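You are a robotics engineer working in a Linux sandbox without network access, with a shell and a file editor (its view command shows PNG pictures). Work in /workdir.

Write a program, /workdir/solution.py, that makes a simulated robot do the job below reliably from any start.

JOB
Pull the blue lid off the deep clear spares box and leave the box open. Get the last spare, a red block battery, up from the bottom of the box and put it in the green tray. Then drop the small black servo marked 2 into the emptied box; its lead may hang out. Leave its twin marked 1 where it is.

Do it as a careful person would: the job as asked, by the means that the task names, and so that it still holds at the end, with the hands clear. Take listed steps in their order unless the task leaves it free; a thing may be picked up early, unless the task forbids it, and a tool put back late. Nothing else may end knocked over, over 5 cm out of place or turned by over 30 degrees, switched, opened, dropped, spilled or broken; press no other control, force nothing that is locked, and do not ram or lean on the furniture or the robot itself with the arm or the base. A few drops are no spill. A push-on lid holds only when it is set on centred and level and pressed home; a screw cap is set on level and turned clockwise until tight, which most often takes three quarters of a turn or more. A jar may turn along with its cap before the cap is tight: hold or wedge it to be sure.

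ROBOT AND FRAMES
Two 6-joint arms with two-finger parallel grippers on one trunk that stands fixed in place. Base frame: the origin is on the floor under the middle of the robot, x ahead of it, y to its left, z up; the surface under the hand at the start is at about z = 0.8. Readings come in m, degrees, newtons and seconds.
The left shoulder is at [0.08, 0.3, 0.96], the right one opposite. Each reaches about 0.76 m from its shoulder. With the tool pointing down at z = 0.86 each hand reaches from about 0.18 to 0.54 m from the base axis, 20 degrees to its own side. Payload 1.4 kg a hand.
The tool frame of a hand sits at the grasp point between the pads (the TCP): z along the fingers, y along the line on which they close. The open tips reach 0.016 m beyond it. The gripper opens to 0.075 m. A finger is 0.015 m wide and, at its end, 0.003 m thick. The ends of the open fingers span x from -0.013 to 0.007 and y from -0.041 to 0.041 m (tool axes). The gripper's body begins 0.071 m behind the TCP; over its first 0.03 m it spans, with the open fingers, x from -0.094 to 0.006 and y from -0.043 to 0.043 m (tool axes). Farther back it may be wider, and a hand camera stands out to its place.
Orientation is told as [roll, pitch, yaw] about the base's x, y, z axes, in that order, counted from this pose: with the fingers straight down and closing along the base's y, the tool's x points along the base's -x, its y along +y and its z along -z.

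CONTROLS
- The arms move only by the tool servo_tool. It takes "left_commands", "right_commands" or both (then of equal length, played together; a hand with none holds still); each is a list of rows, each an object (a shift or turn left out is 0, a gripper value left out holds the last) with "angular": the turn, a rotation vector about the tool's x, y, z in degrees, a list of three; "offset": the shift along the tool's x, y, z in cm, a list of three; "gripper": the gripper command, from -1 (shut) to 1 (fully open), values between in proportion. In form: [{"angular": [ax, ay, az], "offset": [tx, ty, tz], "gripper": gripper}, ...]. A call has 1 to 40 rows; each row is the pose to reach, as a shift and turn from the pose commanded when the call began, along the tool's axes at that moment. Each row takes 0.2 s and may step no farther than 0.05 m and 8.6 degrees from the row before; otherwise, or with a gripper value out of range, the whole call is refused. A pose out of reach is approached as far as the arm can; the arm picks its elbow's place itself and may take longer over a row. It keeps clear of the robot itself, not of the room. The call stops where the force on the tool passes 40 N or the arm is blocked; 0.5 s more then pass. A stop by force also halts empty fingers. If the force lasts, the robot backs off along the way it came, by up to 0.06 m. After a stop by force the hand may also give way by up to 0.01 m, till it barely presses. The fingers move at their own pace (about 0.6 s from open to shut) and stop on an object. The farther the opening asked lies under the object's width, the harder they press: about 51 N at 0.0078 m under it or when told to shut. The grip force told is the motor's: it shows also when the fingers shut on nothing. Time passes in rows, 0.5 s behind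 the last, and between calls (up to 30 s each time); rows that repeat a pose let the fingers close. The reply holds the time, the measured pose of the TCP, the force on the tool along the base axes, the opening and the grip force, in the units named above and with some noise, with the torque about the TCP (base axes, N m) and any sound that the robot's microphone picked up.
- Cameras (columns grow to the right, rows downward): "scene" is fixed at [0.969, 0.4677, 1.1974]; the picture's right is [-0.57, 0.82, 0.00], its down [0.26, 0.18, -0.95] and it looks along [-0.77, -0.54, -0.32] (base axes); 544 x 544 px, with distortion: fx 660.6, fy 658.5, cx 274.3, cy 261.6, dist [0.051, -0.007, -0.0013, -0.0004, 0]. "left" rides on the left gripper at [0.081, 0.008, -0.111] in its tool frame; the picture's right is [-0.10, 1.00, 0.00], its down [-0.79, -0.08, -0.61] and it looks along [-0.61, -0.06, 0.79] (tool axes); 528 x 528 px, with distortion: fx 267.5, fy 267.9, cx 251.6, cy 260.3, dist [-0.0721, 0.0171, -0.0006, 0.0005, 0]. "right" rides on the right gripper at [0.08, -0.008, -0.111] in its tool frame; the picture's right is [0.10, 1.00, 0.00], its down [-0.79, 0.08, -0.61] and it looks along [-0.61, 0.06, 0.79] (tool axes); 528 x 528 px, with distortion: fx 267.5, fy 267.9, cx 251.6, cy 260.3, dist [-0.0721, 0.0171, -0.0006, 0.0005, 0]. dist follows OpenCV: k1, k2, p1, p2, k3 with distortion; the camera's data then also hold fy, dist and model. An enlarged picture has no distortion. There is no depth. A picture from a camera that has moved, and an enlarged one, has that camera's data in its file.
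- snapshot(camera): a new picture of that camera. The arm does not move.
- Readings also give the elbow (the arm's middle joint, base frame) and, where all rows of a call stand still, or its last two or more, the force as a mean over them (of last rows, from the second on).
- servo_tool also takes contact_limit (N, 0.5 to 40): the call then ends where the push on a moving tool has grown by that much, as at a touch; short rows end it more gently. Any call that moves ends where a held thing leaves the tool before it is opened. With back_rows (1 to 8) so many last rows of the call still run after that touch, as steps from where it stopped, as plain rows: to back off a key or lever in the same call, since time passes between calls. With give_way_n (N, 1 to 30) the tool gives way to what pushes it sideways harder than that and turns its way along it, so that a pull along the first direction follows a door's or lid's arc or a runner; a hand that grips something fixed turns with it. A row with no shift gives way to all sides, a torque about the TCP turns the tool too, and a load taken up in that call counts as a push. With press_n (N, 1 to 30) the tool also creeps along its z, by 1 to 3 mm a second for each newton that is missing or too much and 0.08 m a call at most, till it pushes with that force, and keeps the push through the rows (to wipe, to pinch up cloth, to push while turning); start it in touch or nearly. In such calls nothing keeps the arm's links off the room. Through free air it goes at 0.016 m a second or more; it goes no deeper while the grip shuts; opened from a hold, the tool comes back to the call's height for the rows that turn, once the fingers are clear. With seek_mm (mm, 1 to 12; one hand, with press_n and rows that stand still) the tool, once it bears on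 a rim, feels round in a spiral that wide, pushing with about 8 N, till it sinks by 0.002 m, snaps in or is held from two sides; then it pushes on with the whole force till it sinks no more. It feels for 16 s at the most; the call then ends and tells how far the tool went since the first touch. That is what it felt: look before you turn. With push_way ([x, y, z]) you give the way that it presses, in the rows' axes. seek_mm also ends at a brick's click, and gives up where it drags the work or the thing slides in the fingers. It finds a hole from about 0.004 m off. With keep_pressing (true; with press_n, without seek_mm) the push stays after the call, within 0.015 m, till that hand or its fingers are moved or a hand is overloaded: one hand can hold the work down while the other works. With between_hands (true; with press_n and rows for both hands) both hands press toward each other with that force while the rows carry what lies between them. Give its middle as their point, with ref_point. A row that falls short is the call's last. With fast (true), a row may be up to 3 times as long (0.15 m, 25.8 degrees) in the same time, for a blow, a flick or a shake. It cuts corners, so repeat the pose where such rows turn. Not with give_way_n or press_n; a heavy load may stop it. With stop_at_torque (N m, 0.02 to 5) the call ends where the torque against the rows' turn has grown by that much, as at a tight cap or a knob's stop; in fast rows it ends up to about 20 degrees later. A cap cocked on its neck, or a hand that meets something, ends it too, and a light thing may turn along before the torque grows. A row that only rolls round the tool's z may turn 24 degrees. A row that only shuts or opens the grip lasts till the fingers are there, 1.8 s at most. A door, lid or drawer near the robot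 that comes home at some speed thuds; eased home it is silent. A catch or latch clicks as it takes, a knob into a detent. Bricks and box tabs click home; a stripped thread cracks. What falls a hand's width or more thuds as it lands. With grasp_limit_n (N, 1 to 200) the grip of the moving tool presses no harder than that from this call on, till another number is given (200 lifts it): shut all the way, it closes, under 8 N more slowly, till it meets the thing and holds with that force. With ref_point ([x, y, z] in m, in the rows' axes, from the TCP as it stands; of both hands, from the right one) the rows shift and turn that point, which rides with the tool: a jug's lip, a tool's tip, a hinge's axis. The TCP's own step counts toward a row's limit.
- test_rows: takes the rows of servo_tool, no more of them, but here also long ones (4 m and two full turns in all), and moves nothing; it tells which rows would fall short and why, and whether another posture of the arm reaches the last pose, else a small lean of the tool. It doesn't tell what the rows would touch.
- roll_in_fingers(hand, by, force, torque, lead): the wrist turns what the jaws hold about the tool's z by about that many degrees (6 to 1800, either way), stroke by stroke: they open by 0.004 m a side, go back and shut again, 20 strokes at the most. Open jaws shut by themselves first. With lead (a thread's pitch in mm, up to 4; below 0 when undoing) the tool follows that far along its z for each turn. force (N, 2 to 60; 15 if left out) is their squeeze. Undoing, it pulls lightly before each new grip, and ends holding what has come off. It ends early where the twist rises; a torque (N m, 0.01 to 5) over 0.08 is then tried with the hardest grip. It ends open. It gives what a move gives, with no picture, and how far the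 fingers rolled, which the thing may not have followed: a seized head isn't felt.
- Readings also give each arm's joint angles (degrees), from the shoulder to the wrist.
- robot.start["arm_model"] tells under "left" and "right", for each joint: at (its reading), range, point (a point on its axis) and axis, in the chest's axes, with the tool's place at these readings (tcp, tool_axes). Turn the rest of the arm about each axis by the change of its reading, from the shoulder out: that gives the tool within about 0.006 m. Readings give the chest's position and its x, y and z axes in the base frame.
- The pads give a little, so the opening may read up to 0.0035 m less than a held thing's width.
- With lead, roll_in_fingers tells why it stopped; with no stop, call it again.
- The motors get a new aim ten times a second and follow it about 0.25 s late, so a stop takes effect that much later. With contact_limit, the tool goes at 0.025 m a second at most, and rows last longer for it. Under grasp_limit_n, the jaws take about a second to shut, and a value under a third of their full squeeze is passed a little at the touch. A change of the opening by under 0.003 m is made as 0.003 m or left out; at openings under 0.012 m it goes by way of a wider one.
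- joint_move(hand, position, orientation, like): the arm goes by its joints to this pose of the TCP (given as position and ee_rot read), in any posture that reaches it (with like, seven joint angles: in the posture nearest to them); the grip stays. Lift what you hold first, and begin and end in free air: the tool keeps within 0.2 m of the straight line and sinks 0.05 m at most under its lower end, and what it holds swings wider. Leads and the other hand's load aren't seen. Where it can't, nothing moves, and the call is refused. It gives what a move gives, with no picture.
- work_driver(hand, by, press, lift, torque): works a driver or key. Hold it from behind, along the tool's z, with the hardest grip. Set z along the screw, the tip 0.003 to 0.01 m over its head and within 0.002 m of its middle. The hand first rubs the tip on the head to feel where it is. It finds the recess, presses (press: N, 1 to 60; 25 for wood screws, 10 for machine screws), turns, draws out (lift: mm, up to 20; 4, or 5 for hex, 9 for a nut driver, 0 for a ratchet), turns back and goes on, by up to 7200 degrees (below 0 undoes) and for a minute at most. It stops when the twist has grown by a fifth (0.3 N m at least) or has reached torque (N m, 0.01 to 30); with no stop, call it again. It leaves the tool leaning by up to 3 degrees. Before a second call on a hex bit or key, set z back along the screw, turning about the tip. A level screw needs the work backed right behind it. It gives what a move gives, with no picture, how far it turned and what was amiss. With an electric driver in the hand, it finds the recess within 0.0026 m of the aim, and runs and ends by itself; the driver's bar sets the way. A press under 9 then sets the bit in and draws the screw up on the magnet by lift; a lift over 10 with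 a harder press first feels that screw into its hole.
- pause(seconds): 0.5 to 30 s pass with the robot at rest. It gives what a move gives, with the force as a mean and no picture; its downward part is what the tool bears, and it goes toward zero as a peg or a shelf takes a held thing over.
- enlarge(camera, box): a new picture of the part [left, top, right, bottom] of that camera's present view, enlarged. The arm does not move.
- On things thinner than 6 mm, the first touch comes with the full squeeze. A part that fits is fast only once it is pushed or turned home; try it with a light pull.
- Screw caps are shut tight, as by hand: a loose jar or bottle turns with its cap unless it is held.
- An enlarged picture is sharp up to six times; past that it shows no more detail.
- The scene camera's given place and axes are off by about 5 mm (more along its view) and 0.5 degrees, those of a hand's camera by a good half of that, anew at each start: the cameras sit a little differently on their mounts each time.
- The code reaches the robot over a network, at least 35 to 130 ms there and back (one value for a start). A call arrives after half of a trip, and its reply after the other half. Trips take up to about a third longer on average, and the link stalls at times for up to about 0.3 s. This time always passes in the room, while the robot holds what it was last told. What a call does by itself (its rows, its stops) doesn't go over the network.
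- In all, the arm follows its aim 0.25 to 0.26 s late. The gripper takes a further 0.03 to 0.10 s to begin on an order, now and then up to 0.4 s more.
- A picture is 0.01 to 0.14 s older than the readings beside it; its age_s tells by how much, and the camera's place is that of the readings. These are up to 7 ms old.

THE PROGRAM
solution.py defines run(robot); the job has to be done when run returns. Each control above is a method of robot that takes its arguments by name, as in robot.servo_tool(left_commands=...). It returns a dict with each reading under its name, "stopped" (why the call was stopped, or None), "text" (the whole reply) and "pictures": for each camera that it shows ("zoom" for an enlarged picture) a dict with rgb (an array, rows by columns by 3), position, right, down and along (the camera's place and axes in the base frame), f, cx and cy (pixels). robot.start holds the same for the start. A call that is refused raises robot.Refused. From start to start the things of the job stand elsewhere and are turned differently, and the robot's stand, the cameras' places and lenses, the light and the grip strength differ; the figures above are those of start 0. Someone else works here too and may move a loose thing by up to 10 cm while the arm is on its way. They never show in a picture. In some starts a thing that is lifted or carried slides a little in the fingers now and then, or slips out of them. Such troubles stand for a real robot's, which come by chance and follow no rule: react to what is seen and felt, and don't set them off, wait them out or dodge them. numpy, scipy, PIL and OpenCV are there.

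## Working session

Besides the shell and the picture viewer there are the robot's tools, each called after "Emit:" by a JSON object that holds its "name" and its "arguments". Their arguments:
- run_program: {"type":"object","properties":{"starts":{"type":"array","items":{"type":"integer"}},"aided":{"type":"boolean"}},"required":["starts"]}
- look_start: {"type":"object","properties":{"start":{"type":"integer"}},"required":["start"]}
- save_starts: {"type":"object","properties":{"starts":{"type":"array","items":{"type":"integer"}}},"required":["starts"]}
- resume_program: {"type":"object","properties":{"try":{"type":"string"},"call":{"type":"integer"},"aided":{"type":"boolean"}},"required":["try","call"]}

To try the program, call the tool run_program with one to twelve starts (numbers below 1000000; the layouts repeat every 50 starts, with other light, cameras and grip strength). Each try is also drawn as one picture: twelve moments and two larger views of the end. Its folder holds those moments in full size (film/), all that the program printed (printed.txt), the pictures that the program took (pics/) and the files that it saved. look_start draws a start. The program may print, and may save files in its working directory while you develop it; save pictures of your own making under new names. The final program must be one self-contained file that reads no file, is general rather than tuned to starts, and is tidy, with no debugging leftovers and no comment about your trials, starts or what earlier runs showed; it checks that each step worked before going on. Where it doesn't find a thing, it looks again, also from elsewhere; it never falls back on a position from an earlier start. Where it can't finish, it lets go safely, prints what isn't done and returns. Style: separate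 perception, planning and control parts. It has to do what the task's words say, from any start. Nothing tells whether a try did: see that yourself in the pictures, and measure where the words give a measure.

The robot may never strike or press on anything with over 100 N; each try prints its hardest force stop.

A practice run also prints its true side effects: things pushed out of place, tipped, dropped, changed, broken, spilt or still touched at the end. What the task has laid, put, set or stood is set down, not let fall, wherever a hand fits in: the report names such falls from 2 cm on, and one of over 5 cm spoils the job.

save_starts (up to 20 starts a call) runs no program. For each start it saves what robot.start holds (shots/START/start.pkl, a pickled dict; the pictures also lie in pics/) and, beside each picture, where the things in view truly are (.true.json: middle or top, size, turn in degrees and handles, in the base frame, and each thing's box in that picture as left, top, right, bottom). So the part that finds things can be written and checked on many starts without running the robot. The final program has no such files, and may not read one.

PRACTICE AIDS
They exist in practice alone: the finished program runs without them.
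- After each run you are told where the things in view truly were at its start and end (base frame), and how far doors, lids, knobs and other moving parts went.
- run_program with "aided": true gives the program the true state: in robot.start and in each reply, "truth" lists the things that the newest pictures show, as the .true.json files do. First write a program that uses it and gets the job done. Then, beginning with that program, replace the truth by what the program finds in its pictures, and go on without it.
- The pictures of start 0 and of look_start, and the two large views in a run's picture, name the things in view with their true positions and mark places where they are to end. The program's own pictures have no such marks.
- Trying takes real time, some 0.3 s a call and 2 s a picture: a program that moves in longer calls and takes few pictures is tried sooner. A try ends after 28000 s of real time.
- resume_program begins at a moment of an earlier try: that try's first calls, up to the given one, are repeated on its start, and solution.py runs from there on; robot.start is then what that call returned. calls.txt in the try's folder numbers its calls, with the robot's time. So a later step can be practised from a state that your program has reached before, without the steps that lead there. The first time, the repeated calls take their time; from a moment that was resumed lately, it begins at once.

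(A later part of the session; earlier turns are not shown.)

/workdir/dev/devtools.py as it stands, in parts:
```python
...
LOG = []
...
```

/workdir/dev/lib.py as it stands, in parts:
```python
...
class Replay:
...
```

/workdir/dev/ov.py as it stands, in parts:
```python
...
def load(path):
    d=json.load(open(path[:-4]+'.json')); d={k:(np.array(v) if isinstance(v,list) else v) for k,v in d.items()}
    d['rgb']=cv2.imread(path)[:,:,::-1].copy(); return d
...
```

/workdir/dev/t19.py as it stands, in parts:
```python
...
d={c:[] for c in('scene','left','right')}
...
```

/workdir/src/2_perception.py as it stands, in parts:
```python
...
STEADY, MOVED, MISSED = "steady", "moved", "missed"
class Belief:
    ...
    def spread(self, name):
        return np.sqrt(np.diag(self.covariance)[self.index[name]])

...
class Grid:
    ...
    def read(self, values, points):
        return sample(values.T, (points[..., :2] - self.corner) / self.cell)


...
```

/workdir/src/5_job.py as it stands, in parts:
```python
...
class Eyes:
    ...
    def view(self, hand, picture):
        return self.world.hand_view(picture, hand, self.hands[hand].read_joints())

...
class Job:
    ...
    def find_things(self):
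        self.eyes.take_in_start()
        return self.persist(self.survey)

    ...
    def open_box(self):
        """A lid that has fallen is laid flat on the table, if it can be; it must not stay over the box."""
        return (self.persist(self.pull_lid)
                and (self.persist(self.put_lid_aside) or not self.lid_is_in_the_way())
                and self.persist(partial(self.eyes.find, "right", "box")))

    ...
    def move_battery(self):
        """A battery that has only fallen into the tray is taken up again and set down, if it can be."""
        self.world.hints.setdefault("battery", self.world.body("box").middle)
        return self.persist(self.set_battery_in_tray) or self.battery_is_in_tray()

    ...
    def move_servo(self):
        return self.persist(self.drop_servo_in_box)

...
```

```bash
cd /workdir && cat dev/lib.py dev/t25.py dev/devtools.py; ls shots | head -200 | tr '\n' ' '
```

```text
import pickle,sys,json,time,os,glob
exec(''.join(open('/workdir/'+f).read() for f in ['src/1_geometry.py','dev/devtools.py','src/2_perception.py','src/3_planning.py','src/4_control.py','src/5_job.py']))
VERBOSE=[False]
def note(t,level=1):
    LOG.append(t)
    if VERBOSE[0]: print(t)
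def replies(run):
    out=[]; files=sorted(glob.glob(f'/workdir/runs/{run}/pics/*.png'))[3:]
    with open(f'/workdir/runs/{run}/replies.pkl','rb') as f:
        while True:
            try: name,args,r=pickle.load(f)
            except EOFError: break
            for c,p in r['pictures'].items():
                p['file']=files.pop(0) if out else f'/workdir/runs/{run}/pics/000_{c}.png'; p['rgb']=cv2.imread(p['file'])[:,:,::-1].copy()
            out.append((name,args,r))
    return out
class Replay:
    class Refused(Exception): pass
    def __init__(s,run): s.R=replies(run); s.start=s.R[0][2]; s.i=0
    def __getattr__(s,name):
        def call(**a):
            s.i+=1
            if s.i>=len(s.R) or s.R[s.i][0]!=name: raise EOFError(f'replay diverged at {s.i}')
            return s.R[s.i][2]
        return call
def start(s):
    S=pickle.load(open(f'/workdir/shots/{s}/start.pkl','rb')); T={}
    for c in('scene','left','right'):
        for t in json.load(open(f'/workdir/shots/{s}/pics/000_{c}.true.json'))['things']:
            if 'centre' in t: T[t['name']]=t
    return S,T,World(S,{h:Kinematics(S,h) for h in('left','right')})
def save(path,ims,cols=3):
    ims=[np.clip(i,0,255).astype(np.uint8) for i in ims]; ims=[np.dstack([i]*3) if i.ndim==2 else i for i in ims]
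    while len(ims)%cols: ims.append(np.zeros_like(ims[0]))
    cv2.imwrite(path,np.vstack([np.hstack(ims[i:i+cols]) for i in range(0,len(ims),cols)])[:,:,::-1])
# joint offsets with lid and tray pinned to the truth and a wide prior
exec(open('/workdir/dev/lib.py').read())
runs=[r for r in sorted(os.listdir('runs')) if r>='026' and os.path.exists(f'runs/{r}/replies.pkl')]
try: res=pickle.load(open('tmp/offs.pkl','rb'))
except Exception: res={}
t0=time.time()
for run in runs[::-1]:
    s=int(run.split('start')[1])
    if s in res or run=='038_start48': continue
    if time.time()-t0>540: break
    R=replies(run); S=R[0][2]
    if S['time']>1: continue
    T={}
    for c in('scene','left','right'):
        for t in json.load(open(f'/workdir/shots/{s%50}/pics/000_{c}.true.json'))['things']:
            if 'centre' in t: T[t['name']]=t
    K={h:Kinematics(S,h) for h in HANDS}; W=World(S,K)
    for h in HANDS: W.belief.reset(h,np.zeros(6),4*READING_ERRORS)
    for name,key in (('lid','lid'),('tray','passed parts tray')):
        p=W.POSTURES[name][0]; W.known[name]=p; W.belief.reset(name,[*T[key]['centre'][:2],p.base,T[key]['yaw'],0,0],np.diag(np.square([.0004,.0004,.0003,.3,.1,.1])))
    def joints(r,h):
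        axes = Rotation.from_euler("xyz", r[h + "_ee_rot"], degrees=True).as_matrix()
        return K[h].fit(np.array(r[h+"_joint angles"])[JOINTS],(np.array(r[h+'_position']),axes@FINGERS_DOWN))
    nr=0
    for n,a,r in R[1:]:
        if n=='servo_tool': last=r
        if n=='snapshot':
            h=a['camera']; v=W.hand_view(r['pictures'][h],h,joints(last,h)); nr+=h=='right'
            for name in ('lid','tray'):
                fits=[W._fit(v,name,W.known[name],copy.deepcopy(W.belief),o) for o in W.OUTLINES[name](v.aim(W.belief))]
                fits=[f for f in fits if f.misfit<0.6 and f.share>0.5 and f.surprise<80]
                if fits: W.belief=min(fits,key=Fit.cost).belief
            if nr==3: break
    res[s]=np.array([[W.belief[h],W.belief.spread(h)] for h in HANDS])
pickle.dump(res,open('tmp/offs.pkl','wb'))
v=np.array(list(res.values())); print(len(v))
for i,h in enumerate(HANDS):
    m=v[:,i,0]; print(h,'mean',m.mean(0).round(2),'sd',m.std(0).round(2),'max',np.abs(m).max(0).round(1),'post sd',v[:,i,1].mean(0).round(2))
    d=np.einsum('ni,ij,nj->n',m,np.linalg.inv(READING_ERRORS),m); o=np.argsort(-d)[:5]; print(' chi2 mean',d.mean().round(1),[(list(res)[k],d[k].round(1),m[k].round(1).tolist()) for k in o])
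m=np.vstack([v[:,0,0],v[:,1,0]]); C=m.T@m/len(m); w,U=np.linalg.eigh(C); print(np.sqrt(w).round(2)); print(U.T.round(2)); print('left-right corr',[np.corrcoef(v[:,0,0,k],v[:,1,0,k])[0,1].round(2) for k in range(6)])


# DEV TOOLS
import pickle
np.set_printoptions(precision=4, suppress=True, linewidth=200)
LOG = []
def note(text, level=1):
    LOG.append(text)
    with open("log.txt", "a") as f: f.write(text + "\n")
class Recorder:
    def __init__(self, robot):
        self.robot, self.start, self.Refused, self.count = robot, robot.start, robot.Refused, 0
        self.pictures = 0; self.save("start", {}, robot.start)
    def save(self, name, args, reply):
        r = dict(reply); r["pictures"] = {c: {k: v for k, v in p.items() if k != "rgb"} for c, p in (reply.get("pictures") or {}).items()}
        with open("replies.pkl", "ab") as f: pickle.dump((name, args if name != "servo_tool" else None, r), f)
        if reply.get("pictures") and name != "start": self.pictures += 1; note(f"picture #{self.pictures} {list(reply['pictures'])}")
    def __getattr__(self, name):
        def call(**args):
            reply = getattr(self.robot, name)(**args); self.count += 1; self.save(name, args, reply); return reply
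        return call
0 1 10 1000 1001 1002 1003 1004 1005 1006 1007 1008 1009 1010 1011 1012 1013 1014 1015 1016 1017 1018 1019 1020 1021 1022 1023 1024 1025 1026 1027 1028 1029 1030 1031 1032 1033 1034 1035 1036 1037 1038 1039 1040 1041 1042 1043 1044 1045 1046 1047 1048 1049 1050 1051 1052 1053 1054 1055 1056 1057 1058 1059 1060 1061 1062 1063 1064 1065 1066 1067 1068 1069 1070 1071 1072 1073 1074 1075 1076 1077 1078 1079 1080 1081 1082 1083 1084 1085 1086 1087 1088 1089 1090 1091 1092 1093 1094 1095 1096 1097 1098 1099 11 12 13 14 15 16 17 18 19 2 20 21 22 23 24 25 26 27 28 29 3 30 31 32 33 34 35 36 37 38 39 4 40 41 42 43 44 45 46 47 48 49 5 6 7 8 9 
```

```bash
cd /workdir && cat > dev/t26.py <<'EOF'
# evolution of the arms' offsets in a replay
exec(open('/workdir/dev/lib.py').read())
for run in sys.argv[1:]:
    s=int(run.split('start')[1]); T={}
    for c in('scene','left','right'):
        for t in json.load(open(f'/workdir/shots/{s%50}/pics/000_{c}.true.json'))['things']:
            if 'centre' in t: T[t['name']]=t
    print(run,{k:np.round(v['centre'][:2],4).tolist()+[v['yaw']] for k,v in T.items() if k in('lid','passed parts tray')})
    job=Job(Replay(run)); W=job.world; old=W._match
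    def m(view,name,o,p):
        r=old(view,name,o,p)
        if r!=MISSED and name!='twin':
            h=view.unknowns[0]
            print(f"{name:8s}{h[0]} {LOG[-1].split('surprise=')[1].split()[0]:>5s} {W.belief[name][[0,1,3]].round(4)} sd{W.belief.spread(name)[:2].round(4)} L{W.belief['left'].round(1)} sd{W.belief.spread('left').round(1)} R{W.belief['right'].round(1)} sd{W.belief.spread('right').round(1)}")
        return r
    W._match=m
    try:
        job.find_things(); job.open_box(); job.move_battery(); job.move_servo()
    except EOFError as e: print(e)
EOF
python3 dev/t26.py 045_start2004 2>&1 | cut -c1-220
```

```text
045_start2004 {'lid': [0.43, -0.2, -90.0], 'passed parts tray': [0.485, 0.043, -74.0]}
tray    l   3.8 [  0.4996   0.0586 101.7133] sd[0.0068 0.0091] L[ 0.1 -1.8  2.1 -2.6  2.5 -5. ] sd[1.  1.6 2.5 1.4 1.4 2.8] R[0. 0. 0. 0. 0. 0.] sd[1.  3.2 4.2 4.2 2.  4. ]
tray    l  13.8 [  0.4993   0.0536 104.2075] sd[0.0066 0.0084] L[-0.  -1.9  2.5 -3.5  2.1 -3.4] sd[1.  1.5 2.3 1.2 0.7 1.4] R[0. 0. 0. 0. 0. 0.] sd[1.  3.2 4.2 4.2 2.  4. ]
servo   l   0.1 [  0.6985   0.0093 -39.3865] sd[0.0062 0.0114] L[-0.1 -1.7  2.2 -3.3  2.2 -3.2] sd[0.9 1.4 2.1 1.1 0.5 1. ] R[0. 0. 0. 0. 0. 0.] sd[1.  3.2 4.2 4.2 2.  4. ]
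servo   l   2.7 [  0.699    0.0053 -39.8543] sd[0.0021 0.0088] L[-0.  -0.4  0.4 -2.5  2.  -3.5] sd[0.7 1.1 1.8 0.9 0.4 0.8] R[0. 0. 0. 0. 0. 0.] sd[1.  3.2 4.2 4.2 2.  4. ]
lid     l   1.6 [ 0.451  -0.1912 90.2182] sd[0.0051 0.0059] L[-0.5 -0.6  0.7 -2.3  1.8 -2.8] sd[0.6 1.  1.6 0.8 0.4 0.7] R[0. 0. 0. 0. 0. 0.] sd[1.  3.2 4.2 4.2 2.  4. ]
lid     l   1.5 [ 0.4503 -0.1919 90.3237] sd[0.0051 0.0056] L[-0.6 -0.4  0.2 -1.9  1.7 -2.7] sd[0.6 0.9 1.5 0.8 0.4 0.6] R[0. 0. 0. 0. 0. 0.] sd[1.  3.2 4.2 4.2 2.  4. ]
lid     l   2.4 [ 0.449  -0.1924 90.2526] sd[0.005 0.005] L[-0.6 -0.2 -0.2 -1.6  1.6 -2.6] sd[0.6 0.8 1.4 0.7 0.3 0.5] R[0. 0. 0. 0. 0. 0.] sd[1.  3.2 4.2 4.2 2.  4. ]
lid     r   5.8 [ 0.442  -0.1983 89.3099] sd[0.0036 0.0038] L[ 0.1 -0.1 -0.4 -1.5  1.5 -2.7] sd[0.4 0.8 1.3 0.7 0.3 0.5] R[-0.1  3.9 -4.5  3.2  1.9 -2.1] sd[0.5 1.2 1.7 1.1 0.6 0.7]
lid     r  36.0 [ 0.4259 -0.2114 87.4018] sd[0.0022 0.0028] L[ 1.8  0.2 -0.9 -1.2  1.5 -2.8] sd[0.3 0.8 1.3 0.7 0.3 0.5] R[-0.9  1.1 -1.2  3.3  1.8 -0.9] sd[0.5 0.8 1.2 0.8 0.3 0.5]
lid     r   4.8 [ 0.4246 -0.2129 87.2888] sd[0.0019 0.0027] L[ 1.9  0.2 -1.  -1.2  1.5 -2.7] sd[0.3 0.8 1.3 0.7 0.3 0.5] R[-0.9  1.  -1.   3.4  2.  -0.7] sd[0.5 0.6 0.9 0.6 0.3 0.4]
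lid     r   0.2 [ 0.4236 -0.2116 87.645 ] sd[0.0022 0.0028] L[ 1.9  0.2 -1.  -1.2  1.5 -2.7] sd[0.3 0.8 1.3 0.7 0.3 0.5] R[-0.9  0.9 -1.   3.4  2.  -0.7] sd[0.5 0.6 0.9 0.5 0.2 0.4]
lid     r   0.5 [ 0.4236 -0.2084 87.5945] sd[0.0024 0.0029] L[ 2.   0.2 -1.  -1.2  1.5 -2.7] sd[0.3 0.8 1.3 0.7 0.3 0.5] R[-0.9  0.9 -1.   3.4  2.  -0.7] sd[0.5 0.5 0.8 0.5 0.2 0.4]
lid     r   0.4 [ 0.4235 -0.2091 87.5357] sd[0.0024 0.0029] L[ 2.   0.2 -1.  -1.2  1.5 -2.7] sd[0.3 0.8 1.3 0.7 0.3 0.5] R[-0.9  0.9 -0.9  3.4  2.  -0.7] sd[0.5 0.5 0.8 0.5 0.2 0.4]
lid     l   2.6 [ 0.4241 -0.2093 87.4307] sd[0.0022 0.0026] L[ 2.   0.3 -1.  -1.2  1.5 -2.5] sd[0.3 0.7 1.2 0.6 0.3 0.4] R[-0.8  0.9 -1.   3.4  2.1 -0.7] sd[0.4 0.5 0.8 0.5 0.2 0.4]
lid     l   3.1 [  0.4525   0.269  117.141 ] sd[0.0027 0.0026] L[ 2.1  0.3 -1.2 -1.2  1.5 -2.5] sd[0.3 0.6 1.  0.6 0.3 0.4] R[-0.9  0.9 -1.   3.5  2.1 -0.8] sd[0.4 0.5 0.8 0.5 0.2 0.4]
tray    l  19.2 [  0.4913   0.0304 103.2635] sd[0.0023 0.0024] L[ 2.   0.4 -1.2 -1.4  1.4 -2.1] sd[0.3 0.6 1.  0.5 0.2 0.3] R[-0.9  1.1 -1.4  3.7  2.2 -1. ] sd[0.4 0.5 0.8 0.5 0.2 0.4]
box     r   2.9 [ 0.4207 -0.1999 87.6554] sd[0.0022 0.0033] L[ 2.1  0.4 -1.3 -1.4  1.4 -2.1] sd[0.3 0.6 1.  0.5 0.2 0.3] R[-1.1  1.1 -1.2  3.8  2.1 -1. ] sd[0.4 0.5 0.7 0.4 0.2 0.3]
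battery r   4.6 [ 0.4181 -0.2287 88.284 ] sd[0.0025 0.003 ] L[ 2.1  0.5 -1.4 -1.3  1.4 -2. ] sd[0.2 0.6 0.9 0.5 0.2 0.3] R[-1.   1.5 -1.8  4.4  2.2 -1.1] sd[0.4 0.5 0.7 0.4 0.2 0.3]
battery r   7.2 [ 0.4189 -0.2303 88.5515] sd[0.0023 0.0028] L[ 2.2  0.6 -1.5 -1.3  1.4 -1.9] sd[0.2 0.6 0.9 0.5 0.2 0.3] R[-1.   1.7 -2.   4.7  2.1 -1.3] sd[0.4 0.4 0.6 0.4 0.2 0.3]
battery r   1.7 [ 0.418  -0.2301 88.0973] sd[0.0022 0.0027] L[ 2.2  0.6 -1.5 -1.3  1.4 -1.9] sd[0.2 0.6 0.9 0.5 0.2 0.3] R[-1.   1.8 -2.2  4.9  2.1 -1.3] sd[0.4 0.4 0.6 0.4 0.2 0.3]
box     r   0.8 [ 0.4188 -0.2007 88.0732] sd[0.0019 0.0027] L[ 2.2  0.6 -1.5 -1.3  1.4 -1.9] sd[0.2 0.6 0.9 0.5 0.2 0.3] R[-1.   1.7 -2.1  4.8  2.1 -1.3] sd[0.4 0.4 0.6 0.3 0.2 0.3]
battery r   2.2 [ 0.4197 -0.2302 87.6279] sd[0.0019 0.0026] L[ 2.2  0.6 -1.5 -1.3  1.4 -1.9] sd[0.2 0.6 0.9 0.5 0.2 0.3] R[-1.1  1.6 -1.9  4.6  2.1 -1.3] sd[0.4 0.4 0.6 0.3 0.2 0.3]
tray    r  11.4 [  0.49     0.0277 102.7803] sd[0.0017 0.0019] L[ 2.4  0.7 -1.8 -1.1  1.4 -2.1] sd[0.2 0.6 0.9 0.5 0.2 0.3] R[-1.7  1.2 -1.4  4.4  2.1 -1.6] sd[0.3 0.4 0.5 0.3 0.2 0.3]
battery r   2.1 [ 0.4918  0.0311 41.4146] sd[0.0029 0.0033] L[ 2.4  0.8 -1.8 -1.1  1.4 -2.1] sd[0.2 0.6 0.9 0.5 0.2 0.3] R[-1.7  1.2 -1.4  4.4  2.1 -1.6] sd[0.3 0.4 0.5 0.3 0.2 0.3]
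battery r   0.3 [ 0.4921  0.031  41.5675] sd[0.0027 0.003 ] L[ 2.4  0.8 -1.8 -1.1  1.4 -2. ] sd[0.2 0.6 0.9 0.5 0.2 0.3] R[-1.7  1.2 -1.4  4.5  2.1 -1.7] sd[0.3 0.4 0.5 0.3 0.2 0.3]
tray    r   4.8 [  0.4899   0.0271 102.7854] sd[0.0016 0.0019] L[ 2.4  0.8 -1.9 -1.1  1.4 -2. ] sd[0.2 0.6 0.9 0.5 0.2 0.3] R[-1.7  1.4 -1.6  4.5  2.2 -1.7] sd[0.3 0.3 0.5 0.3 0.2 0.3]
box     l   3.1 [ 0.4193 -0.2042 87.8864] sd[0.0016 0.0018] L[ 2.4  1.1 -2.3 -0.8  1.3 -2.1] sd[0.2 0.5 0.9 0.5 0.2 0.3] R[-1.7  1.4 -1.6  4.5  2.1 -1.7] sd[0.3 0.3 0.5 0.3 0.2 0.3]
servo   l   3.2 [  0.6917  -0.0276 -41.2998] sd[0.0014 0.0026] L[ 2.4  1.2 -2.6 -0.7  1.3 -2.1] sd[0.2 0.5 0.9 0.5 0.2 0.3] R[-1.7  1.5 -1.8  4.6  2.1 -1.7] sd[0.3 0.3 0.5 0.3 0.2 0.3]
servo   l   0.3 [  0.691   -0.0263 -41.3101] sd[0.0013 0.0025] L[ 2.3  1.4 -2.8 -0.6  1.3 -2.1] sd[0.2 0.5 0.8 0.5 0.2 0.3] R[-1.7  1.6 -1.9  4.6  2.1 -1.7] sd[0.2 0.3 0.5 0.3 0.2 0.3]
Setback: the fingers have missed the servo.
box     r   1.9 [ 0.4211 -0.204  87.9808] sd[0.0014 0.0017] L[ 2.3  1.3 -2.8 -0.5  1.3 -2.1] sd[0.2 0.5 0.8 0.4 0.2 0.3] R[-1.7  1.7 -2.   4.7  2.1 -1.7] sd[0.2 0.3 0.5 0.3 0.2 0.3]
servo   l   0.0 [  0.6865  -0.0251 -41.3685] sd[0.0031 0.0036] L[ 2.3  1.3 -2.8 -0.5  1.3 -2.1] sd[0.2 0.5 0.8 0.4 0.2 0.3] R[-1.7  1.7 -2.1  4.7  2.1 -1.8] sd[0.2 0.3 0.5 0.3 0.2 0.3]
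servo   l   0.0 [  0.6901  -0.025  -41.2041] sd[0.0013 0.0023] L[ 2.2  1.4 -2.8 -0.5  1.3 -2.1] sd[0.2 0.5 0.8 0.4 0.2 0.3] R[-1.7  1.7 -2.1  4.7  2.1 -1.8] sd[0.2 0.3 0.5 0.3 0.2 0.3]
box     l   3.2 [ 0.4212 -0.2034 88.0841] sd[0.0014 0.0016] L[ 2.2  1.5 -3.  -0.4  1.2 -2.1] sd[0.2 0.5 0.8 0.4 0.2 0.3] R[-1.6  1.7 -2.1  4.7  2.1 -1.8] sd[0.2 0.3 0.5 0.3 0.2 0.3]
servo   l   0.9 [  0.6901  -0.0251 -41.2025] sd[0.0012 0.0022] L[ 2.2  1.5 -3.  -0.4  1.2 -2.1] sd[0.2 0.5 0.8 0.4 0.2 0.3] R[-1.6  1.7 -2.2  4.7  2.1 -1.8] sd[0.2 0.3 0.5 0.3 0.2 0.3]
servo   l   0.0 [  0.6901  -0.0251 -41.2266] sd[0.0012 0.0021] L[ 2.2  1.5 -3.  -0.4  1.2 -2.1] sd[0.2 0.4 0.8 0.4 0.2 0.3] R[-1.6  1.8 -2.2  4.7  2.1 -1.8] sd[0.2 0.3 0.5 0.3 0.2 0.3]
box     l   5.9 [ 0.4208 -0.2018 88.3326] sd[0.0013 0.0014] L[ 2.1  1.2 -2.5 -0.5  1.2 -2. ] sd[0.2 0.4 0.7 0.4 0.2 0.2] R[-1.4  1.7 -2.1  4.7  2.1 -1.8] sd[0.2 0.3 0.5 0.3 0.2 0.2]
box     r   0.2 [ 0.4208 -0.2018 88.3475] sd[0.0013 0.0014] L[ 2.1  1.2 -2.5 -0.5  1.2 -2. ] sd[0.2 0.4 0.7 0.4 0.2 0.2] R[-1.4  1.7 -2.1  4.7  2.1 -1.8] sd[0.2 0.3 0.5 0.3 0.2 0.2]
```

```bash
cd /workdir && python3 - <<'EOF'
import glob,re,numpy as np,collections
D=collections.defaultdict(list)
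for f in glob.glob('runs/04[45]_*/log.txt')+glob.glob('runs/03[0-8]_*/log.txt'):
    k=collections.Counter()
    for l in open(f):
        m=re.match(r'adopt (\w+) (\w+) True misfit=([\d.]+) surprise=([\d.]+)',l)
        if m:
            key=(m[1],m[2]); k[key]+=1
            D[key+(min(k[key],4),)].append(float(m[4]))
for key in sorted(D):
    v=np.array(D[key]); print(key,len(v),'mean %.1f'%v.mean(),'p90 %.1f'%np.percentile(v,90),'top',np.sort(v)[::-1][:4])
EOF
```

```text
('battery', 'left', 1) 5 mean 7.9 p90 12.0 top [13.4 10.   7.   4.6]
('battery', 'left', 2) 5 mean 3.8 p90 6.9 top [8.  5.2 2.3 1.9]
('battery', 'left', 3) 4 mean 1.1 p90 1.7 top [1.9 1.1 0.8 0.8]
('battery', 'right', 1) 16 mean 4.5 p90 6.4 top [7.2 6.6 6.3 6.2]
('battery', 'right', 2) 12 mean 1.7 p90 2.6 top [4.1 2.6 2.4 2.2]
('battery', 'right', 3) 11 mean 5.1 p90 6.8 top [9.3 6.8 6.4 6.2]
('battery', 'right', 4) 11 mean 2.0 p90 3.7 top [3.9 3.7 3.5 1.9]
('box', 'left', 1) 16 mean 5.2 p90 10.8 top [12.6 11.2 10.3  6.9]
('box', 'left', 2) 16 mean 2.8 p90 4.2 top [5.2 4.9 3.4 3.4]
('box', 'left', 3) 6 mean 4.0 p90 6.0 top [6.  5.9 3.5 3.2]
('box', 'right', 1) 16 mean 1.9 p90 2.8 top [3.  2.9 2.7 2.3]
('box', 'right', 2) 16 mean 1.0 p90 1.4 top [2.  1.5 1.3 1.3]
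('box', 'right', 3) 12 mean 1.9 p90 3.2 top [5.7 3.3 2.8 2.7]
('box', 'right', 4) 2 mean 0.2 p90 0.2 top [0.2 0.1]
('lid', 'left', 1) 16 mean 1.3 p90 1.5 top [2.8 1.5 1.5 1.4]
('lid', 'left', 2) 16 mean 2.0 p90 3.0 top [4.5 3.2 2.9 2.6]
('lid', 'left', 3) 16 mean 3.0 p90 4.4 top [11.2  4.5  4.3  3.5]
('lid', 'left', 4) 16 mean 2.3 p90 3.5 top [4.8 3.5 3.4 3.1]
('lid', 'right', 1) 16 mean 2.7 p90 5.3 top [6.  5.8 4.9 3.9]
('lid', 'right', 2) 16 mean 9.5 p90 13.9 top [36.  14.1 13.7 12.2]
('lid', 'right', 3) 16 mean 1.4 p90 2.3 top [4.8 2.4 2.2 1.7]
('lid', 'right', 4) 48 mean 0.4 p90 0.7 top [2.8 0.8 0.7 0.7]
('servo', 'left', 1) 16 mean 1.8 p90 3.0 top [4.4 3.3 2.7 2.6]
('servo', 'left', 2) 16 mean 0.7 p90 1.8 top [3.2 2.8 0.7 0.7]
('servo', 'left', 3) 16 mean 0.5 p90 0.8 top [2.5 0.8 0.8 0.5]
('servo', 'left', 4) 6 mean 0.3 p90 0.7 top [0.9 0.5 0.3 0.2]
('tray', 'left', 1) 16 mean 3.2 p90 5.2 top [13.8  6.   4.5  4.4]
('tray', 'left', 2) 11 mean 6.7 p90 12.2 top [19.2 12.2  9.1  6.7]
('tray', 'left', 3) 5 mean 1.2 p90 1.6 top [1.7 1.5 1.1 0.9]
('tray', 'left', 4) 4 mean 2.1 p90 3.8 top [4.7 1.6 1.4 0.6]
('tray', 'right', 1) 11 mean 5.1 p90 9.5 top [11.4  9.5  8.1  6.1]
('tray', 'right', 2) 11 mean 1.9 p90 3.5 top [4.8 3.5 2.9 2.5]
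('twin', 'left', 1) 16 mean 0.7 p90 1.6 top [2.1 1.6 1.5 1.2]
('twin', 'left', 2) 16 mean 0.2 p90 0.6 top [1.1 0.7 0.5 0.3]
('twin', 'left', 3) 16 mean 0.4 p90 0.9 top [2.1 1.  0.8 0.4]
('twin', 'left', 4) 15 mean 0.3 p90 0.7 top [1.7 0.8 0.6 0.5]
```

```bash
cd /workdir && cat dev/t23.py; grep -n -B12 -A40 "SETBACK" runs/045_start2004/log.txt | cut -c1-200; ls runs/045_start2004/film runs/045_start2004/pics | head -80 | tr '\n' ' '
```

```text
import sys
src=sys.argv[2] if len(sys.argv)>2 else 'src'
code=open('/workdir/dev/lib.py').read().replace("'src/",f"'{src}/")
exec(code)
job=Job(Replay(sys.argv[1])); t0,t1=float(sys.argv[3]),float(sys.argv[4])
play=job.link.play
def spy(hand,rows,opening):
    try: play(hand,rows,opening)
    finally:
        t=job.link.readings['time']; a=job.hands[hand]
        if t0<t<t1:
            q=a.kinematics.solve(rows[-1]); P=a.pose(); cam=carried(P,camera_points(hand)); k=np.argmin(cam[:,2])
            print(f'{t:.1f} rows {len(rows)} aim q',q.round(2),'lag',(q-a.read_joints()).round(2),'tcp',P[0].round(4),'cam low',cam[k].round(3),'F',a.read('force'),'T',a.read('wrist_torque'))
            if t>t1-8: print('   bands',a.bands.round(2).tolist(),'offsets',job.world.offsets(hand).round(1))
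job.link.play=spy
try:
    for s in (job.find_things,job.open_box,job.move_battery,job.move_servo): s()
except EOFError as e: print(e)
193-adopt servo left True misfit=0.10 surprise=0.3 share=1.00 h=0.012 [  0.691   -0.0263   0.8    -41.3101  -0.0328   0.0076]
194-label [288. 313.] 0.57 0.91
195-label [457. 343.] 0.92 0.70
196-adopt twin left True misfit=0.14 surprise=2.1 share=1.00 h=0.012 [  0.7443  -0.026    0.8    -41.2387  -0.0233   0.0136]
197-221.0 l [ 0.6795 -0.0187  0.8373] F=[-9.7, 4.0, 1.3] op=0.0378 gf=0.1 q=[ 24.  71.  42.  14.  82. -13.]  
198-222.2 l [ 0.6807 -0.0191  0.8384] F=[9.3, -4.6, -0.2] op=0.0378 gf=0.1 q=[ 24.  71.  41.  14.  82. -13.]  
199-223.2 l [ 0.6799 -0.0193  0.8352] F=[1.1, -0.3, 1.0] op=0.0378 gf=0.0 q=[ 24.  71.  41.  14.  81. -13.]  
200-225.2 l [ 0.68   -0.0185  0.8261] F=[3.8, -2.6, 4.4] op=0.0378 gf=0.0 q=[ 24.  72.  43.  12.  82. -13.]  
201-226.2 l [ 0.6823 -0.0187  0.8274] F=[-4.8, 2.0, 4.8] op=0.0378 gf=0.0 q=[ 24.  72.  42.  11.  82. -13.]  
202-227.2 l [ 0.6841 -0.0189  0.8286] F=[3.1, -0.8, 6.9] op=0.0378 gf=0.1 q=[ 24.  72.  43.  10.  82. -13.]  
203-229.2 l [ 0.6841 -0.0189  0.8289] F=[2.4, -1.7, 6.5] op=0.0 gf=41.7 q=[ 24.  72.  43.  10.  82. -13.]  
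204-231.2 l [ 0.6842 -0.0188  0.8289] F=[4.5, -1.6, 7.1] op=0.038 gf=0.0 q=[ 24.  72.  43.  10.  82. -13.]  
205:SETBACK the fingers have missed the servo
206-234.4 l [ 0.6829 -0.0188  0.9081] F=[5.0, -2.1, -1.5] op=0.038 gf=0.1 q=[ 24.  70.  27.  27.  82. -13.]  
207-240.4 l [0.3304 0.418  0.9693] F=[3.9, 1.4, 1.7] op=0.0751 gf=0.1 q=[-25.   4. 103.  65.  89.  -1.]  
208-244.1 r [ 0.4412 -0.1896  0.9349] F=[-1.4, -2.0, -0.2] op=0.0745 gf=0.0 q=[18. 32. 72. 66. 88.  3.]  
209-picture #40 ['right']
210-box score 0.97
211-adopt box right True misfit=0.14 surprise=1.9 share=1.00 h=0.061 [ 0.4211 -0.204   0.8    87.9808  0.03   -0.0261]
212-cases [[ 0.682  -0.0351  0.81  ]
213- [ 0.7317 -0.0365  0.81  ]]
214-248.4 r [ 0.3308 -0.4193  0.9697] F=[4.1, -0.8, 2.5] op=0.0745 gf=0.0 q=[-22.   4. 102.  59.  87.  -2.]  
215-253.6 l [ 0.6188 -0.0013  0.9327] F=[-6.1, 4.0, -0.8] op=0.0751 gf=0.1 q=[26. 58. 39. 41. 89.  3.]  
216-picture #41 ['left']
217-picture #42 ['zoom']
218-label [257. 234.] 0.56 0.93
219-label [378. 356.] 0.95 0.64
220-adopt servo left False misfit=0.04 surprise=0.0 share=1.00 h=0.012 [  0.6865  -0.0251   0.8    -41.3685   0.001    0.001 ]
221-label [257. 234.] 0.56 0.93
222-label [378. 356.] 0.95 0.64
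223-adopt twin left True misfit=0.12 surprise=1.7 share=1.00 h=0.012 [  0.7439  -0.0255   0.8    -41.2806  -0.0258   0.0154]
224-256.4 l [0.6117 0.0456 0.9325] F=[5.9, -2.8, 0.0] op=0.0751 gf=0.1 q=[ 19.  51.  51.  38.  71. -17.]  
225-picture #43 ['left']
226-picture #44 ['zoom']
227-label [278. 314.] 0.59 0.95
228-label [471. 392.] 0.96 0.67
229-adopt servo left True misfit=0.04 surprise=0.0 share=1.00 h=0.012 [  0.6901  -0.025    0.8    -41.2041  -0.0129   0.0027]
230-label [278. 314.] 0.59 0.95
231-label [471. 392.] 0.96 0.67
232-adopt twin left True misfit=0.08 surprise=0.8 share=1.00 h=0.012 [  0.7437  -0.0253   0.8001 -41.3802  -0.0282   0.0154]
233-260.0 l [ 0.3813 -0.1688  0.9569] F=[-2.2, 3.7, -3.3] op=0.0751 gf=0.1 q=[54. 46. 50. 50. 89.  3.]  
234-picture #45 ['left']
235-box score 0.66
236-adopt box left True misfit=0.30 surprise=3.2 share=1.00 h=0.061 [ 0.4212 -0.2034  0.8001 88.0841  0.0382 -0.0539]
237-263.5 l [ 0.6339 -0.008   0.8974] F=[-2.3, 0.9, 1.0] op=0.0751 gf=0.0 q=[26. 56. 53. 23. 90.  3.]  
238-picture #46 ['left']
239-picture #47 ['zoom']
240-label [260. 301.] 0.56 0.92
241-label [374. 391.] 0.94 0.63
242-adopt servo left True misfit=0.05 surprise=0.9 share=1.00 h=0.012 [  0.6901  -0.0251   0.7999 -41.2025  -0.014    0.0046]
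243-label [260. 301.] 0.56 0.92
244-label [374. 391.] 0.94 0.63
245-adopt twin left True misfit=0.11 surprise=0.3 share=1.00 h=0.012 [  0.7434  -0.0255   0.8    -41.4297  -0.0278   0.0179]
runs/045_start2004/film: 00_0s.png 01_21s.png 02_38s.png 03_63s.png 04_80s.png 05_101s.png 06_120s.png 07_148s.png 08_182s.png 09_231s.png 10_274s.png 11_315s.png  runs/045_start2004/pics: 000_left.json 000_left.png 000_right.json 000_right.png 000_scene.json 000_scene.png 006_left.json 006_left.png 009_left.json 009_left.png 011_left.json 011_left.png 014_left.json 014_left.png 015_zoom.json 015_zoom.png 017_left.json 017_left.png 018_zoom.json 018_zoom.png 021_left.json 021_left.png 023_left.json 023_left.png 026_left.json 026_left.png 031_right.json 031_right.png 035_right.json 035_right.png 039_right.json 039_right.png 042_right.json 042_right.png 048_right.json 048_right.png 052_right.json 052_right.png 056_left.json 056_left.png 099_left.json 099_left.png 103_right.json 103_right.png 105_right.json 105_right.png 106_zoom.json 106_zoom.png 109_right.json 109_right.png 110_zoom.json 110_zoom.png 112_right.json 112_right.png 113_zoom.json 113_zoom.png 116_right.json 116_right.png 117_zoom.json 117_zoom.png 126_right.json 126_right.png 130_right.json 130_right.png 136_right.json 
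```

```bash
cd /workdir && python3 dev/t23.py 045_start2004 src 215 290 2>&1 | cut -c1-260; sed -n 246,275p runs/045_start2004/log.txt | cut -c1-170; python3 - <<'EOF'
import json
T={}
for c in('scene','left','right'):
    for t in json.load(open(f'/workdir/shots/4/pics/000_{c}.true.json'))['things']:
        T[t['name']]=t
for k,v in T.items(): print(k,{a:b for a,b in v.items() if a in('centre','size','yaw','top')})
EOF
```

```text
219.3 rows 9 aim q [ 24.03  64.92  46.31  15.11  81.06 -13.13] lag [-0.3   1.18 -0.57  0.02 -0.5  -0.4 ] tcp [ 0.6714 -0.015   0.8798] cam low [0.55  0.089 0.863] F [-4.5, 0.6, 1.4] T [0.03, 0.02, 0.03]
221.0 rows 4 aim q [ 24.15  71.99  40.75  13.43  81.24 -13.14] lag [-0.16  1.1  -1.06 -0.18 -0.27 -0.07] tcp [ 0.6795 -0.0187  0.8373] cam low [0.558 0.086 0.822] F [-9.7, 4.0, 1.3] T [0.04, 0.04, 0.05]
222.2 rows 2 aim q [ 24.15  71.99  40.75  14.08  81.48 -12.54] lag [-0.15  0.74 -0.24  0.21 -0.13  0.26] tcp [ 0.6807 -0.0191  0.8384] cam low [0.559 0.085 0.823] F [9.3, -4.6, -0.2] T [0.03, 0.09, -0.06]
223.2 rows 2 aim q [ 24.15  71.99  41.73  13.43  81.24 -13.14] lag [-0.18  0.64  0.35 -0.14 -0.24 -0.04] tcp [ 0.6799 -0.0193  0.8352] cam low [0.559 0.085 0.82 ] F [1.1, -0.3, 1.0] T [0.04, 0.05, 0.08]
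225.2 rows 7 aim q [ 24.15  73.3   42.99  10.85  81.48 -12.54] lag [-0.21  1.47  0.48 -1.05 -0.51  0.09] tcp [ 0.68   -0.0185  0.8261] cam low [0.557 0.085 0.811] F [3.8, -2.6, 4.4] T [0.44, 0.54, 0.04]
226.2 rows 2 aim q [ 24.15  73.79  43.16  10.2   81.48 -12.54] lag [-0.14  1.85  0.66 -0.91 -0.51  0.13] tcp [ 0.6823 -0.0187  0.8274] cam low [0.56  0.084 0.81 ] F [-4.8, 2.0, 4.8] T [0.38, 0.5, 0.04]
227.2 rows 2 aim q [ 24.15  74.31  43.27   9.56  81.48 -12.54] lag [-0.1   2.45  0.42 -0.6  -0.55  0.13] tcp [ 0.6841 -0.0189  0.8286] cam low [0.562 0.084 0.81 ] F [3.1, -0.8, 6.9] T [0.54, 0.78, 0.02]
229.2 rows 6 aim q [ 24.15  74.31  43.27   9.56  81.48 -12.54] lag [-0.09  2.5   0.35 -0.56 -0.52  0.16] tcp [ 0.6841 -0.0189  0.8289] cam low [0.562 0.084 0.81 ] F [2.4, -1.7, 6.5] T [0.63, 0.78, 0.16]
231.2 rows 6 aim q [ 24.15  74.31  43.27   9.56  81.48 -12.54] lag [-0.15  2.55  0.21 -0.41 -0.79  0.17] tcp [ 0.6842 -0.0188  0.8289] cam low [0.562 0.084 0.81 ] F [4.5, -1.6, 7.1] T [0.69, 0.9, 0.1]
Setback: the fingers have missed the servo.
234.4 rows 13 aim q [ 24.29  68.35  29.57  26.03  82.27 -12.71] lag [-0.03 -2.1   2.14 -1.14  0.09 -0.03] tcp [ 0.6829 -0.0188  0.9081] cam low [0.56  0.084 0.89 ] F [5.0, -2.1, -1.5] T [-0.01, -0.04, 0.04]
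240.4 rows 27 aim q [-26.     3.48 103.43  65.37  88.59  -1.27] lag [-0.6  -0.51  0.09  0.55  0.08 -0.07] tcp [0.3304 0.418  0.9693] cam low [0.232 0.379 1.059] F [3.9, 1.4, 1.7] T [-0.02, -0.05, -0.02]
244.1 rows 15 aim q [18.22 32.76 71.34 67.01 88.03  3.46] lag [ 0.29  0.84 -1.11  0.69  0.22  0.17] tcp [ 0.4412 -0.1896  0.9349] cam low [ 0.345 -0.212  1.033] F [-1.4, -2.0, -0.2] T [-0.03, 0.02, 0.02]
248.4 rows 15 aim q [-22.21   3.17 102.73  59.21  86.97  -2.13] lag [-0.27 -0.51  0.31 -0.21 -0.13  0.05] tcp [ 0.3308 -0.4193  0.9697] cam low [ 0.224 -0.402  1.059] F [4.1, -0.8, 2.5] T [0.04, 0.06, 0.0]
253.6 rows 23 aim q [26.48 58.45 38.26 40.13 89.95  3.14] lag [ 0.13  0.61 -0.29 -0.61  0.45  0.45] tcp [ 0.6188 -0.0013  0.9327] cam low [0.495 0.06  0.945] F [-6.1, 4.0, -0.8] T [0.02, 0.06, -0.08]
256.4 rows 9 aim q [ 18.9   49.36  52.04  38.35  70.38 -17.2 ] lag [-0.22 -1.32  0.64 -0.08 -0.4  -0.42] tcp [0.6117 0.0456 0.9325] cam low [0.531 0.16  0.945] F [5.9, -2.8, 0.0] T [0.02, -0.02, 0.11]
260.0 rows 13 aim q [53.65 45.61 50.02 50.68 89.7   3.32] lag [ 0.11 -0.71  0.19  0.35  0.59  0.56] tcp [ 0.3813 -0.1688  0.9569] cam low [ 0.319 -0.048  0.992] F [-2.2, 3.7, -3.3] T [-0.03, 0.0, -0.09]
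263.5 rows 11 aim q [25.94 57.07 52.02 23.17 90.19  3.19] lag [-0.28  1.12 -0.65  0.38 -0.   -0.09] tcp [ 0.6339 -0.008   0.8974] cam low [0.519 0.072 0.897] F [-2.3, 0.9, 1.0] T [0.0, 0.06, -0.02]
267.9 rows 9 aim q [ 23.81  64.05  48.38  14.12  81.02 -13.17] lag [-0.25  1.1  -0.84 -0.18 -0.55 -0.44] tcp [ 0.6687 -0.0101  0.8729] cam low [0.546 0.093 0.858] F [-8.7, 2.7, 0.4] T [0.03, 0.07, 0.07]
269.6 rows 4 aim q [ 24.39  71.74  41.85  12.85  81.07 -13.24] lag [ 0.05  0.83 -0.83 -0.35 -0.31 -0.05] tcp [ 0.6773 -0.0183  0.8318] cam low [0.556 0.087 0.818] F [-8.7, 3.3, 0.5] T [0.01, 0.1, 0.06]
270.6 rows 2 aim q [ 23.99  70.26  41.85  12.85  81.41 -12.72] lag [-0.06 -0.64 -0.09 -0.58 -0.01  0.19] tcp [ 0.6806 -0.0162  0.8366] cam low [0.559 0.088 0.822] F [-3.3, 1.4, -0.8] T [0.01, 0.0, 0.0]
271.6 rows 2 aim q [ 24.39  70.26  42.61  12.85  81.41 -13.24] lag [ 0.12 -0.52  0.32 -0.33  0.09 -0.04] tcp [ 0.6793 -0.0185  0.8363] cam low [0.558 0.086 0.821] F [2.9, -1.3, -0.8] T [-0.02, -0.01, 0.0]
273.9 rows 8 aim q [ 24.23  73.08  43.83  10.29  81.68 -12.72] lag [ 0.05  1.03  0.26 -0.31  0.32  0.29] tcp [ 0.6797 -0.0175  0.8196] cam low [0.558 0.087 0.805] F [-4.0, 2.1, 2.0] T [0.07, 0.09, -0.04]
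274.9 rows 2 aim q [ 24.23  73.27  43.89  10.04  81.68 -12.72] lag [-0.    1.11  0.17  0.01  0.29  0.25] tcp [ 0.6802 -0.0185  0.819 ] cam low [0.559 0.086 0.803] F [-5.4, 3.0, 3.1] T [0.08, 0.1, -0.02]
275.9 rows 2 aim q [ 24.23  73.4   43.93   9.88  81.68 -12.72] lag [-0.    1.21  0.21 -0.04  0.29  0.27] tcp [ 0.6805 -0.0186  0.8191] cam low [0.559 0.086 0.803] F [-0.3, 0.8, 1.7] T [0.05, 0.1, 0.0]
277.9 rows 6 aim q [ 24.23  73.4   43.93   9.88  81.68 -12.72] lag [ 0.01  1.24 -0.2   0.75  0.21  0.2 ] tcp [ 0.6814 -0.0187  0.8188] cam low [0.56  0.085 0.802] F [1.4, -1.3, 2.4] T [0.04, 0.03, -0.01]
281.1 rows 13 aim q [ 24.22  68.1   29.66  26.89  81.46 -12.92] lag [-0.   -1.45 -0.41 -0.3   0.08  0.04] tcp [ 0.6773 -0.0169  0.8992] cam low [0.556 0.087 0.886] F [2.0, -0.7, -2.9] T [-0.03, 0.01, -0.01]
287.3 rows 13 aim q [ 54.08  58.88  31.73  54.34 105.5   22.87] lag [ 0.02 -0.17 -2.17  1.12  0.39  0.4 ] tcp [ 0.4214 -0.1824  0.9269] cam low [ 0.302 -0.117  0.954] F [-1.4, 1.5, -3.1] T [-0.03, -0.01, -0.07]
   bands [[0.16, 0.93, 0.2, 0.41, 0.29, 0.27], [0.24, 0.6, 0.58, 0.22, 0.33, 0.26]] offsets [ 2.1  1.5 -3.1 -0.4  1.2 -2.1]
servo grasp left 0.038 cost 5.57 q [ 26.  74.  40.  10.  83. -15.]
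servo grasp left 0.048 cost 6.78 q [ 26.  76.  35.  13.  82. -11.]
servo grasp right 0.038 cost 9.19 q [ 27.  75.  32.  28. 114.  48.]
servo grasp right 0.048 cost 10.06 q [ 28.  74.  37.  22. 119.  46.]
267.9 l [ 0.6687 -0.0101  0.8729] F=[-8.7, 2.7, 0.4] op=0.038 gf=0.0 q=[ 24.  63.  49.  14.  82. -13.]  
picture #48 ['left']
picture #49 ['zoom']
label [284. 310.] 0.56 0.89
label [450. 334.] 0.91 0.70
adopt servo left True misfit=0.05 surprise=0.0 share=1.00 h=0.012 [  0.6901  -0.0251   0.8    -41.2266  -0.0139   0.0058]
label [284. 310.] 0.56 0.89
label [450. 334.] 0.91 0.70
adopt twin left True misfit=0.12 surprise=0.6 share=1.00 h=0.012 [  0.7431  -0.0252   0.8001 -41.3902  -0.0372   0.019 ]
269.6 l [ 0.6773 -0.0183  0.8318] F=[-8.7, 3.3, 0.5] op=0.038 gf=0.1 q=[ 24.  71.  43.  13.  81. -13.]  
270.6 l [ 0.6806 -0.0162  0.8366] F=[-3.3, 1.4, -0.8] op=0.038 gf=0.0 q=[ 24.  71.  42.  13.  81. -13.]  
271.6 l [ 0.6793 -0.0185  0.8363] F=[2.9, -1.3, -0.8] op=0.038 gf=0.1 q=[ 24.  71.  42.  13.  81. -13.]  
273.9 l [ 0.6797 -0.0175  0.8196] F=[-4.0, 2.1, 2.0] op=0.038 gf=0.0 q=[ 24.  72.  44.  11.  81. -13.]  
274.9 l [ 0.6802 -0.0185  0.819 ] F=[-5.4, 3.0, 3.1] op=0.038 gf=0.0 q=[ 24.  72.  44.  10.  81. -13.]  
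275.9 l [ 0.6805 -0.0186  0.8191] F=[-0.3, 0.8, 1.7] op=0.038 gf=0.1 q=[ 24.  72.  44.  10.  81. -13.]  
277.9 l [ 0.6814 -0.0187  0.8188] F=[1.4, -1.3, 2.4] op=0.0274 gf=53.9 q=[ 24.  72.  44.   9.  81. -13.]  
281.1 l [ 0.6773 -0.0169  0.8992] F=[2.0, -0.7, -2.9] op=0.0274 gf=53.6 q=[ 24.  70.  30.  27.  81. -13.]  
picture #50 ['left']
box drop cost 0.88 along 0.015 -0.008 fall 0.016 heading -30.0 tilt 40.0 room 0.0079
287.3 l [ 0.4214 -0.1824  0.9269] F=[-1.4, 1.5, -3.1] op=0.0274 gf=54.1 q=[ 54.  59.  34.  53. 105.  22.]  
picture #51 ['left']
box score 0.63
adopt box left True misfit=0.32 surprise=5.9 share=0.94 h=0.061 [ 0.4208 -0.2018  0.8001 88.3326  0.0405 -0.0813]
box drop cost 0.86 along 0.015 -0.008 fall 0.016 heading -30.0 tilt 40.0 room 0.0079
293.8 l [ 0.4248 -0.1819  0.8562] F=[0.5, -1.6, 1.9] op=0.0272 gf=53.5 q=[ 54.  56.  55.  34. 106.  23.]  
295.4 l [ 0.4209 -0.1837  0.842 ] F=[-0.2, 0.0, 0.8] op=0.0272 gf=53.8 q=[ 54.  57.  58.  31. 105.  23.]  
spares box {'centre': [0.43, -0.2, 0.83], 'size': [0.162, 0.09, 0.061], 'yaw': -90.0}
block battery {'centre': [0.43, -0.23, 0.828], 'size': [0.026, 0.018, 0.048], 'yaw': -90.0}
passed parts tray {'centre': [0.485, 0.043, 0.811], 'size': [0.15, 0.1, 0.022], 'yaw': -74.0}
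number two micro servo {'centre': [0.685, -0.002, 0.806], 'size': [0.032, 0.012, 0.028], 'yaw': -39.0}
lid {'centre': [0.43, -0.2, 0.859], 'size': [0.17, 0.098, 0.017], 'yaw': -90.0}
brass standoff {'centre': [0.597, 0.283, 0.802], 'size': [0.026, 0.005, 0.005], 'yaw': -50.0}
servo holder {'centre': [0.635, 0.36, 0.808], 'size': [0.068, 0.052, 0.016], 'yaw': -90.0}
small nylon gear {'centre': [0.63, 0.22, 0.804], 'size': [0.018, 0.018, 0.008], 'yaw': -90.0}
battery pack {'centre': [0.608, 0.558, 0.807], 'size': [0.031, 0.015, 0.058], 'yaw': -104.0}
splitter board {'centre': [0.615, -0.225, 0.804], 'size': [0.05, 0.034, 0.008], 'yaw': -102.0}
power bank {'centre': [0.611, 0.037, 0.807], 'size': [0.14, 0.068, 0.014], 'yaw': -84.0}
big speed controller {'centre': [0.685, 0.079, 0.805], 'size': [0.037, 0.03, 0.009], 'yaw': -63.0}
sweep button {'centre': [0.766, 0.315, 0.83]}
cable tie {'centre': [0.616, -0.085, 0.802], 'size': [0.004, 0.1, 0.003], 'yaw': 91.0}
```

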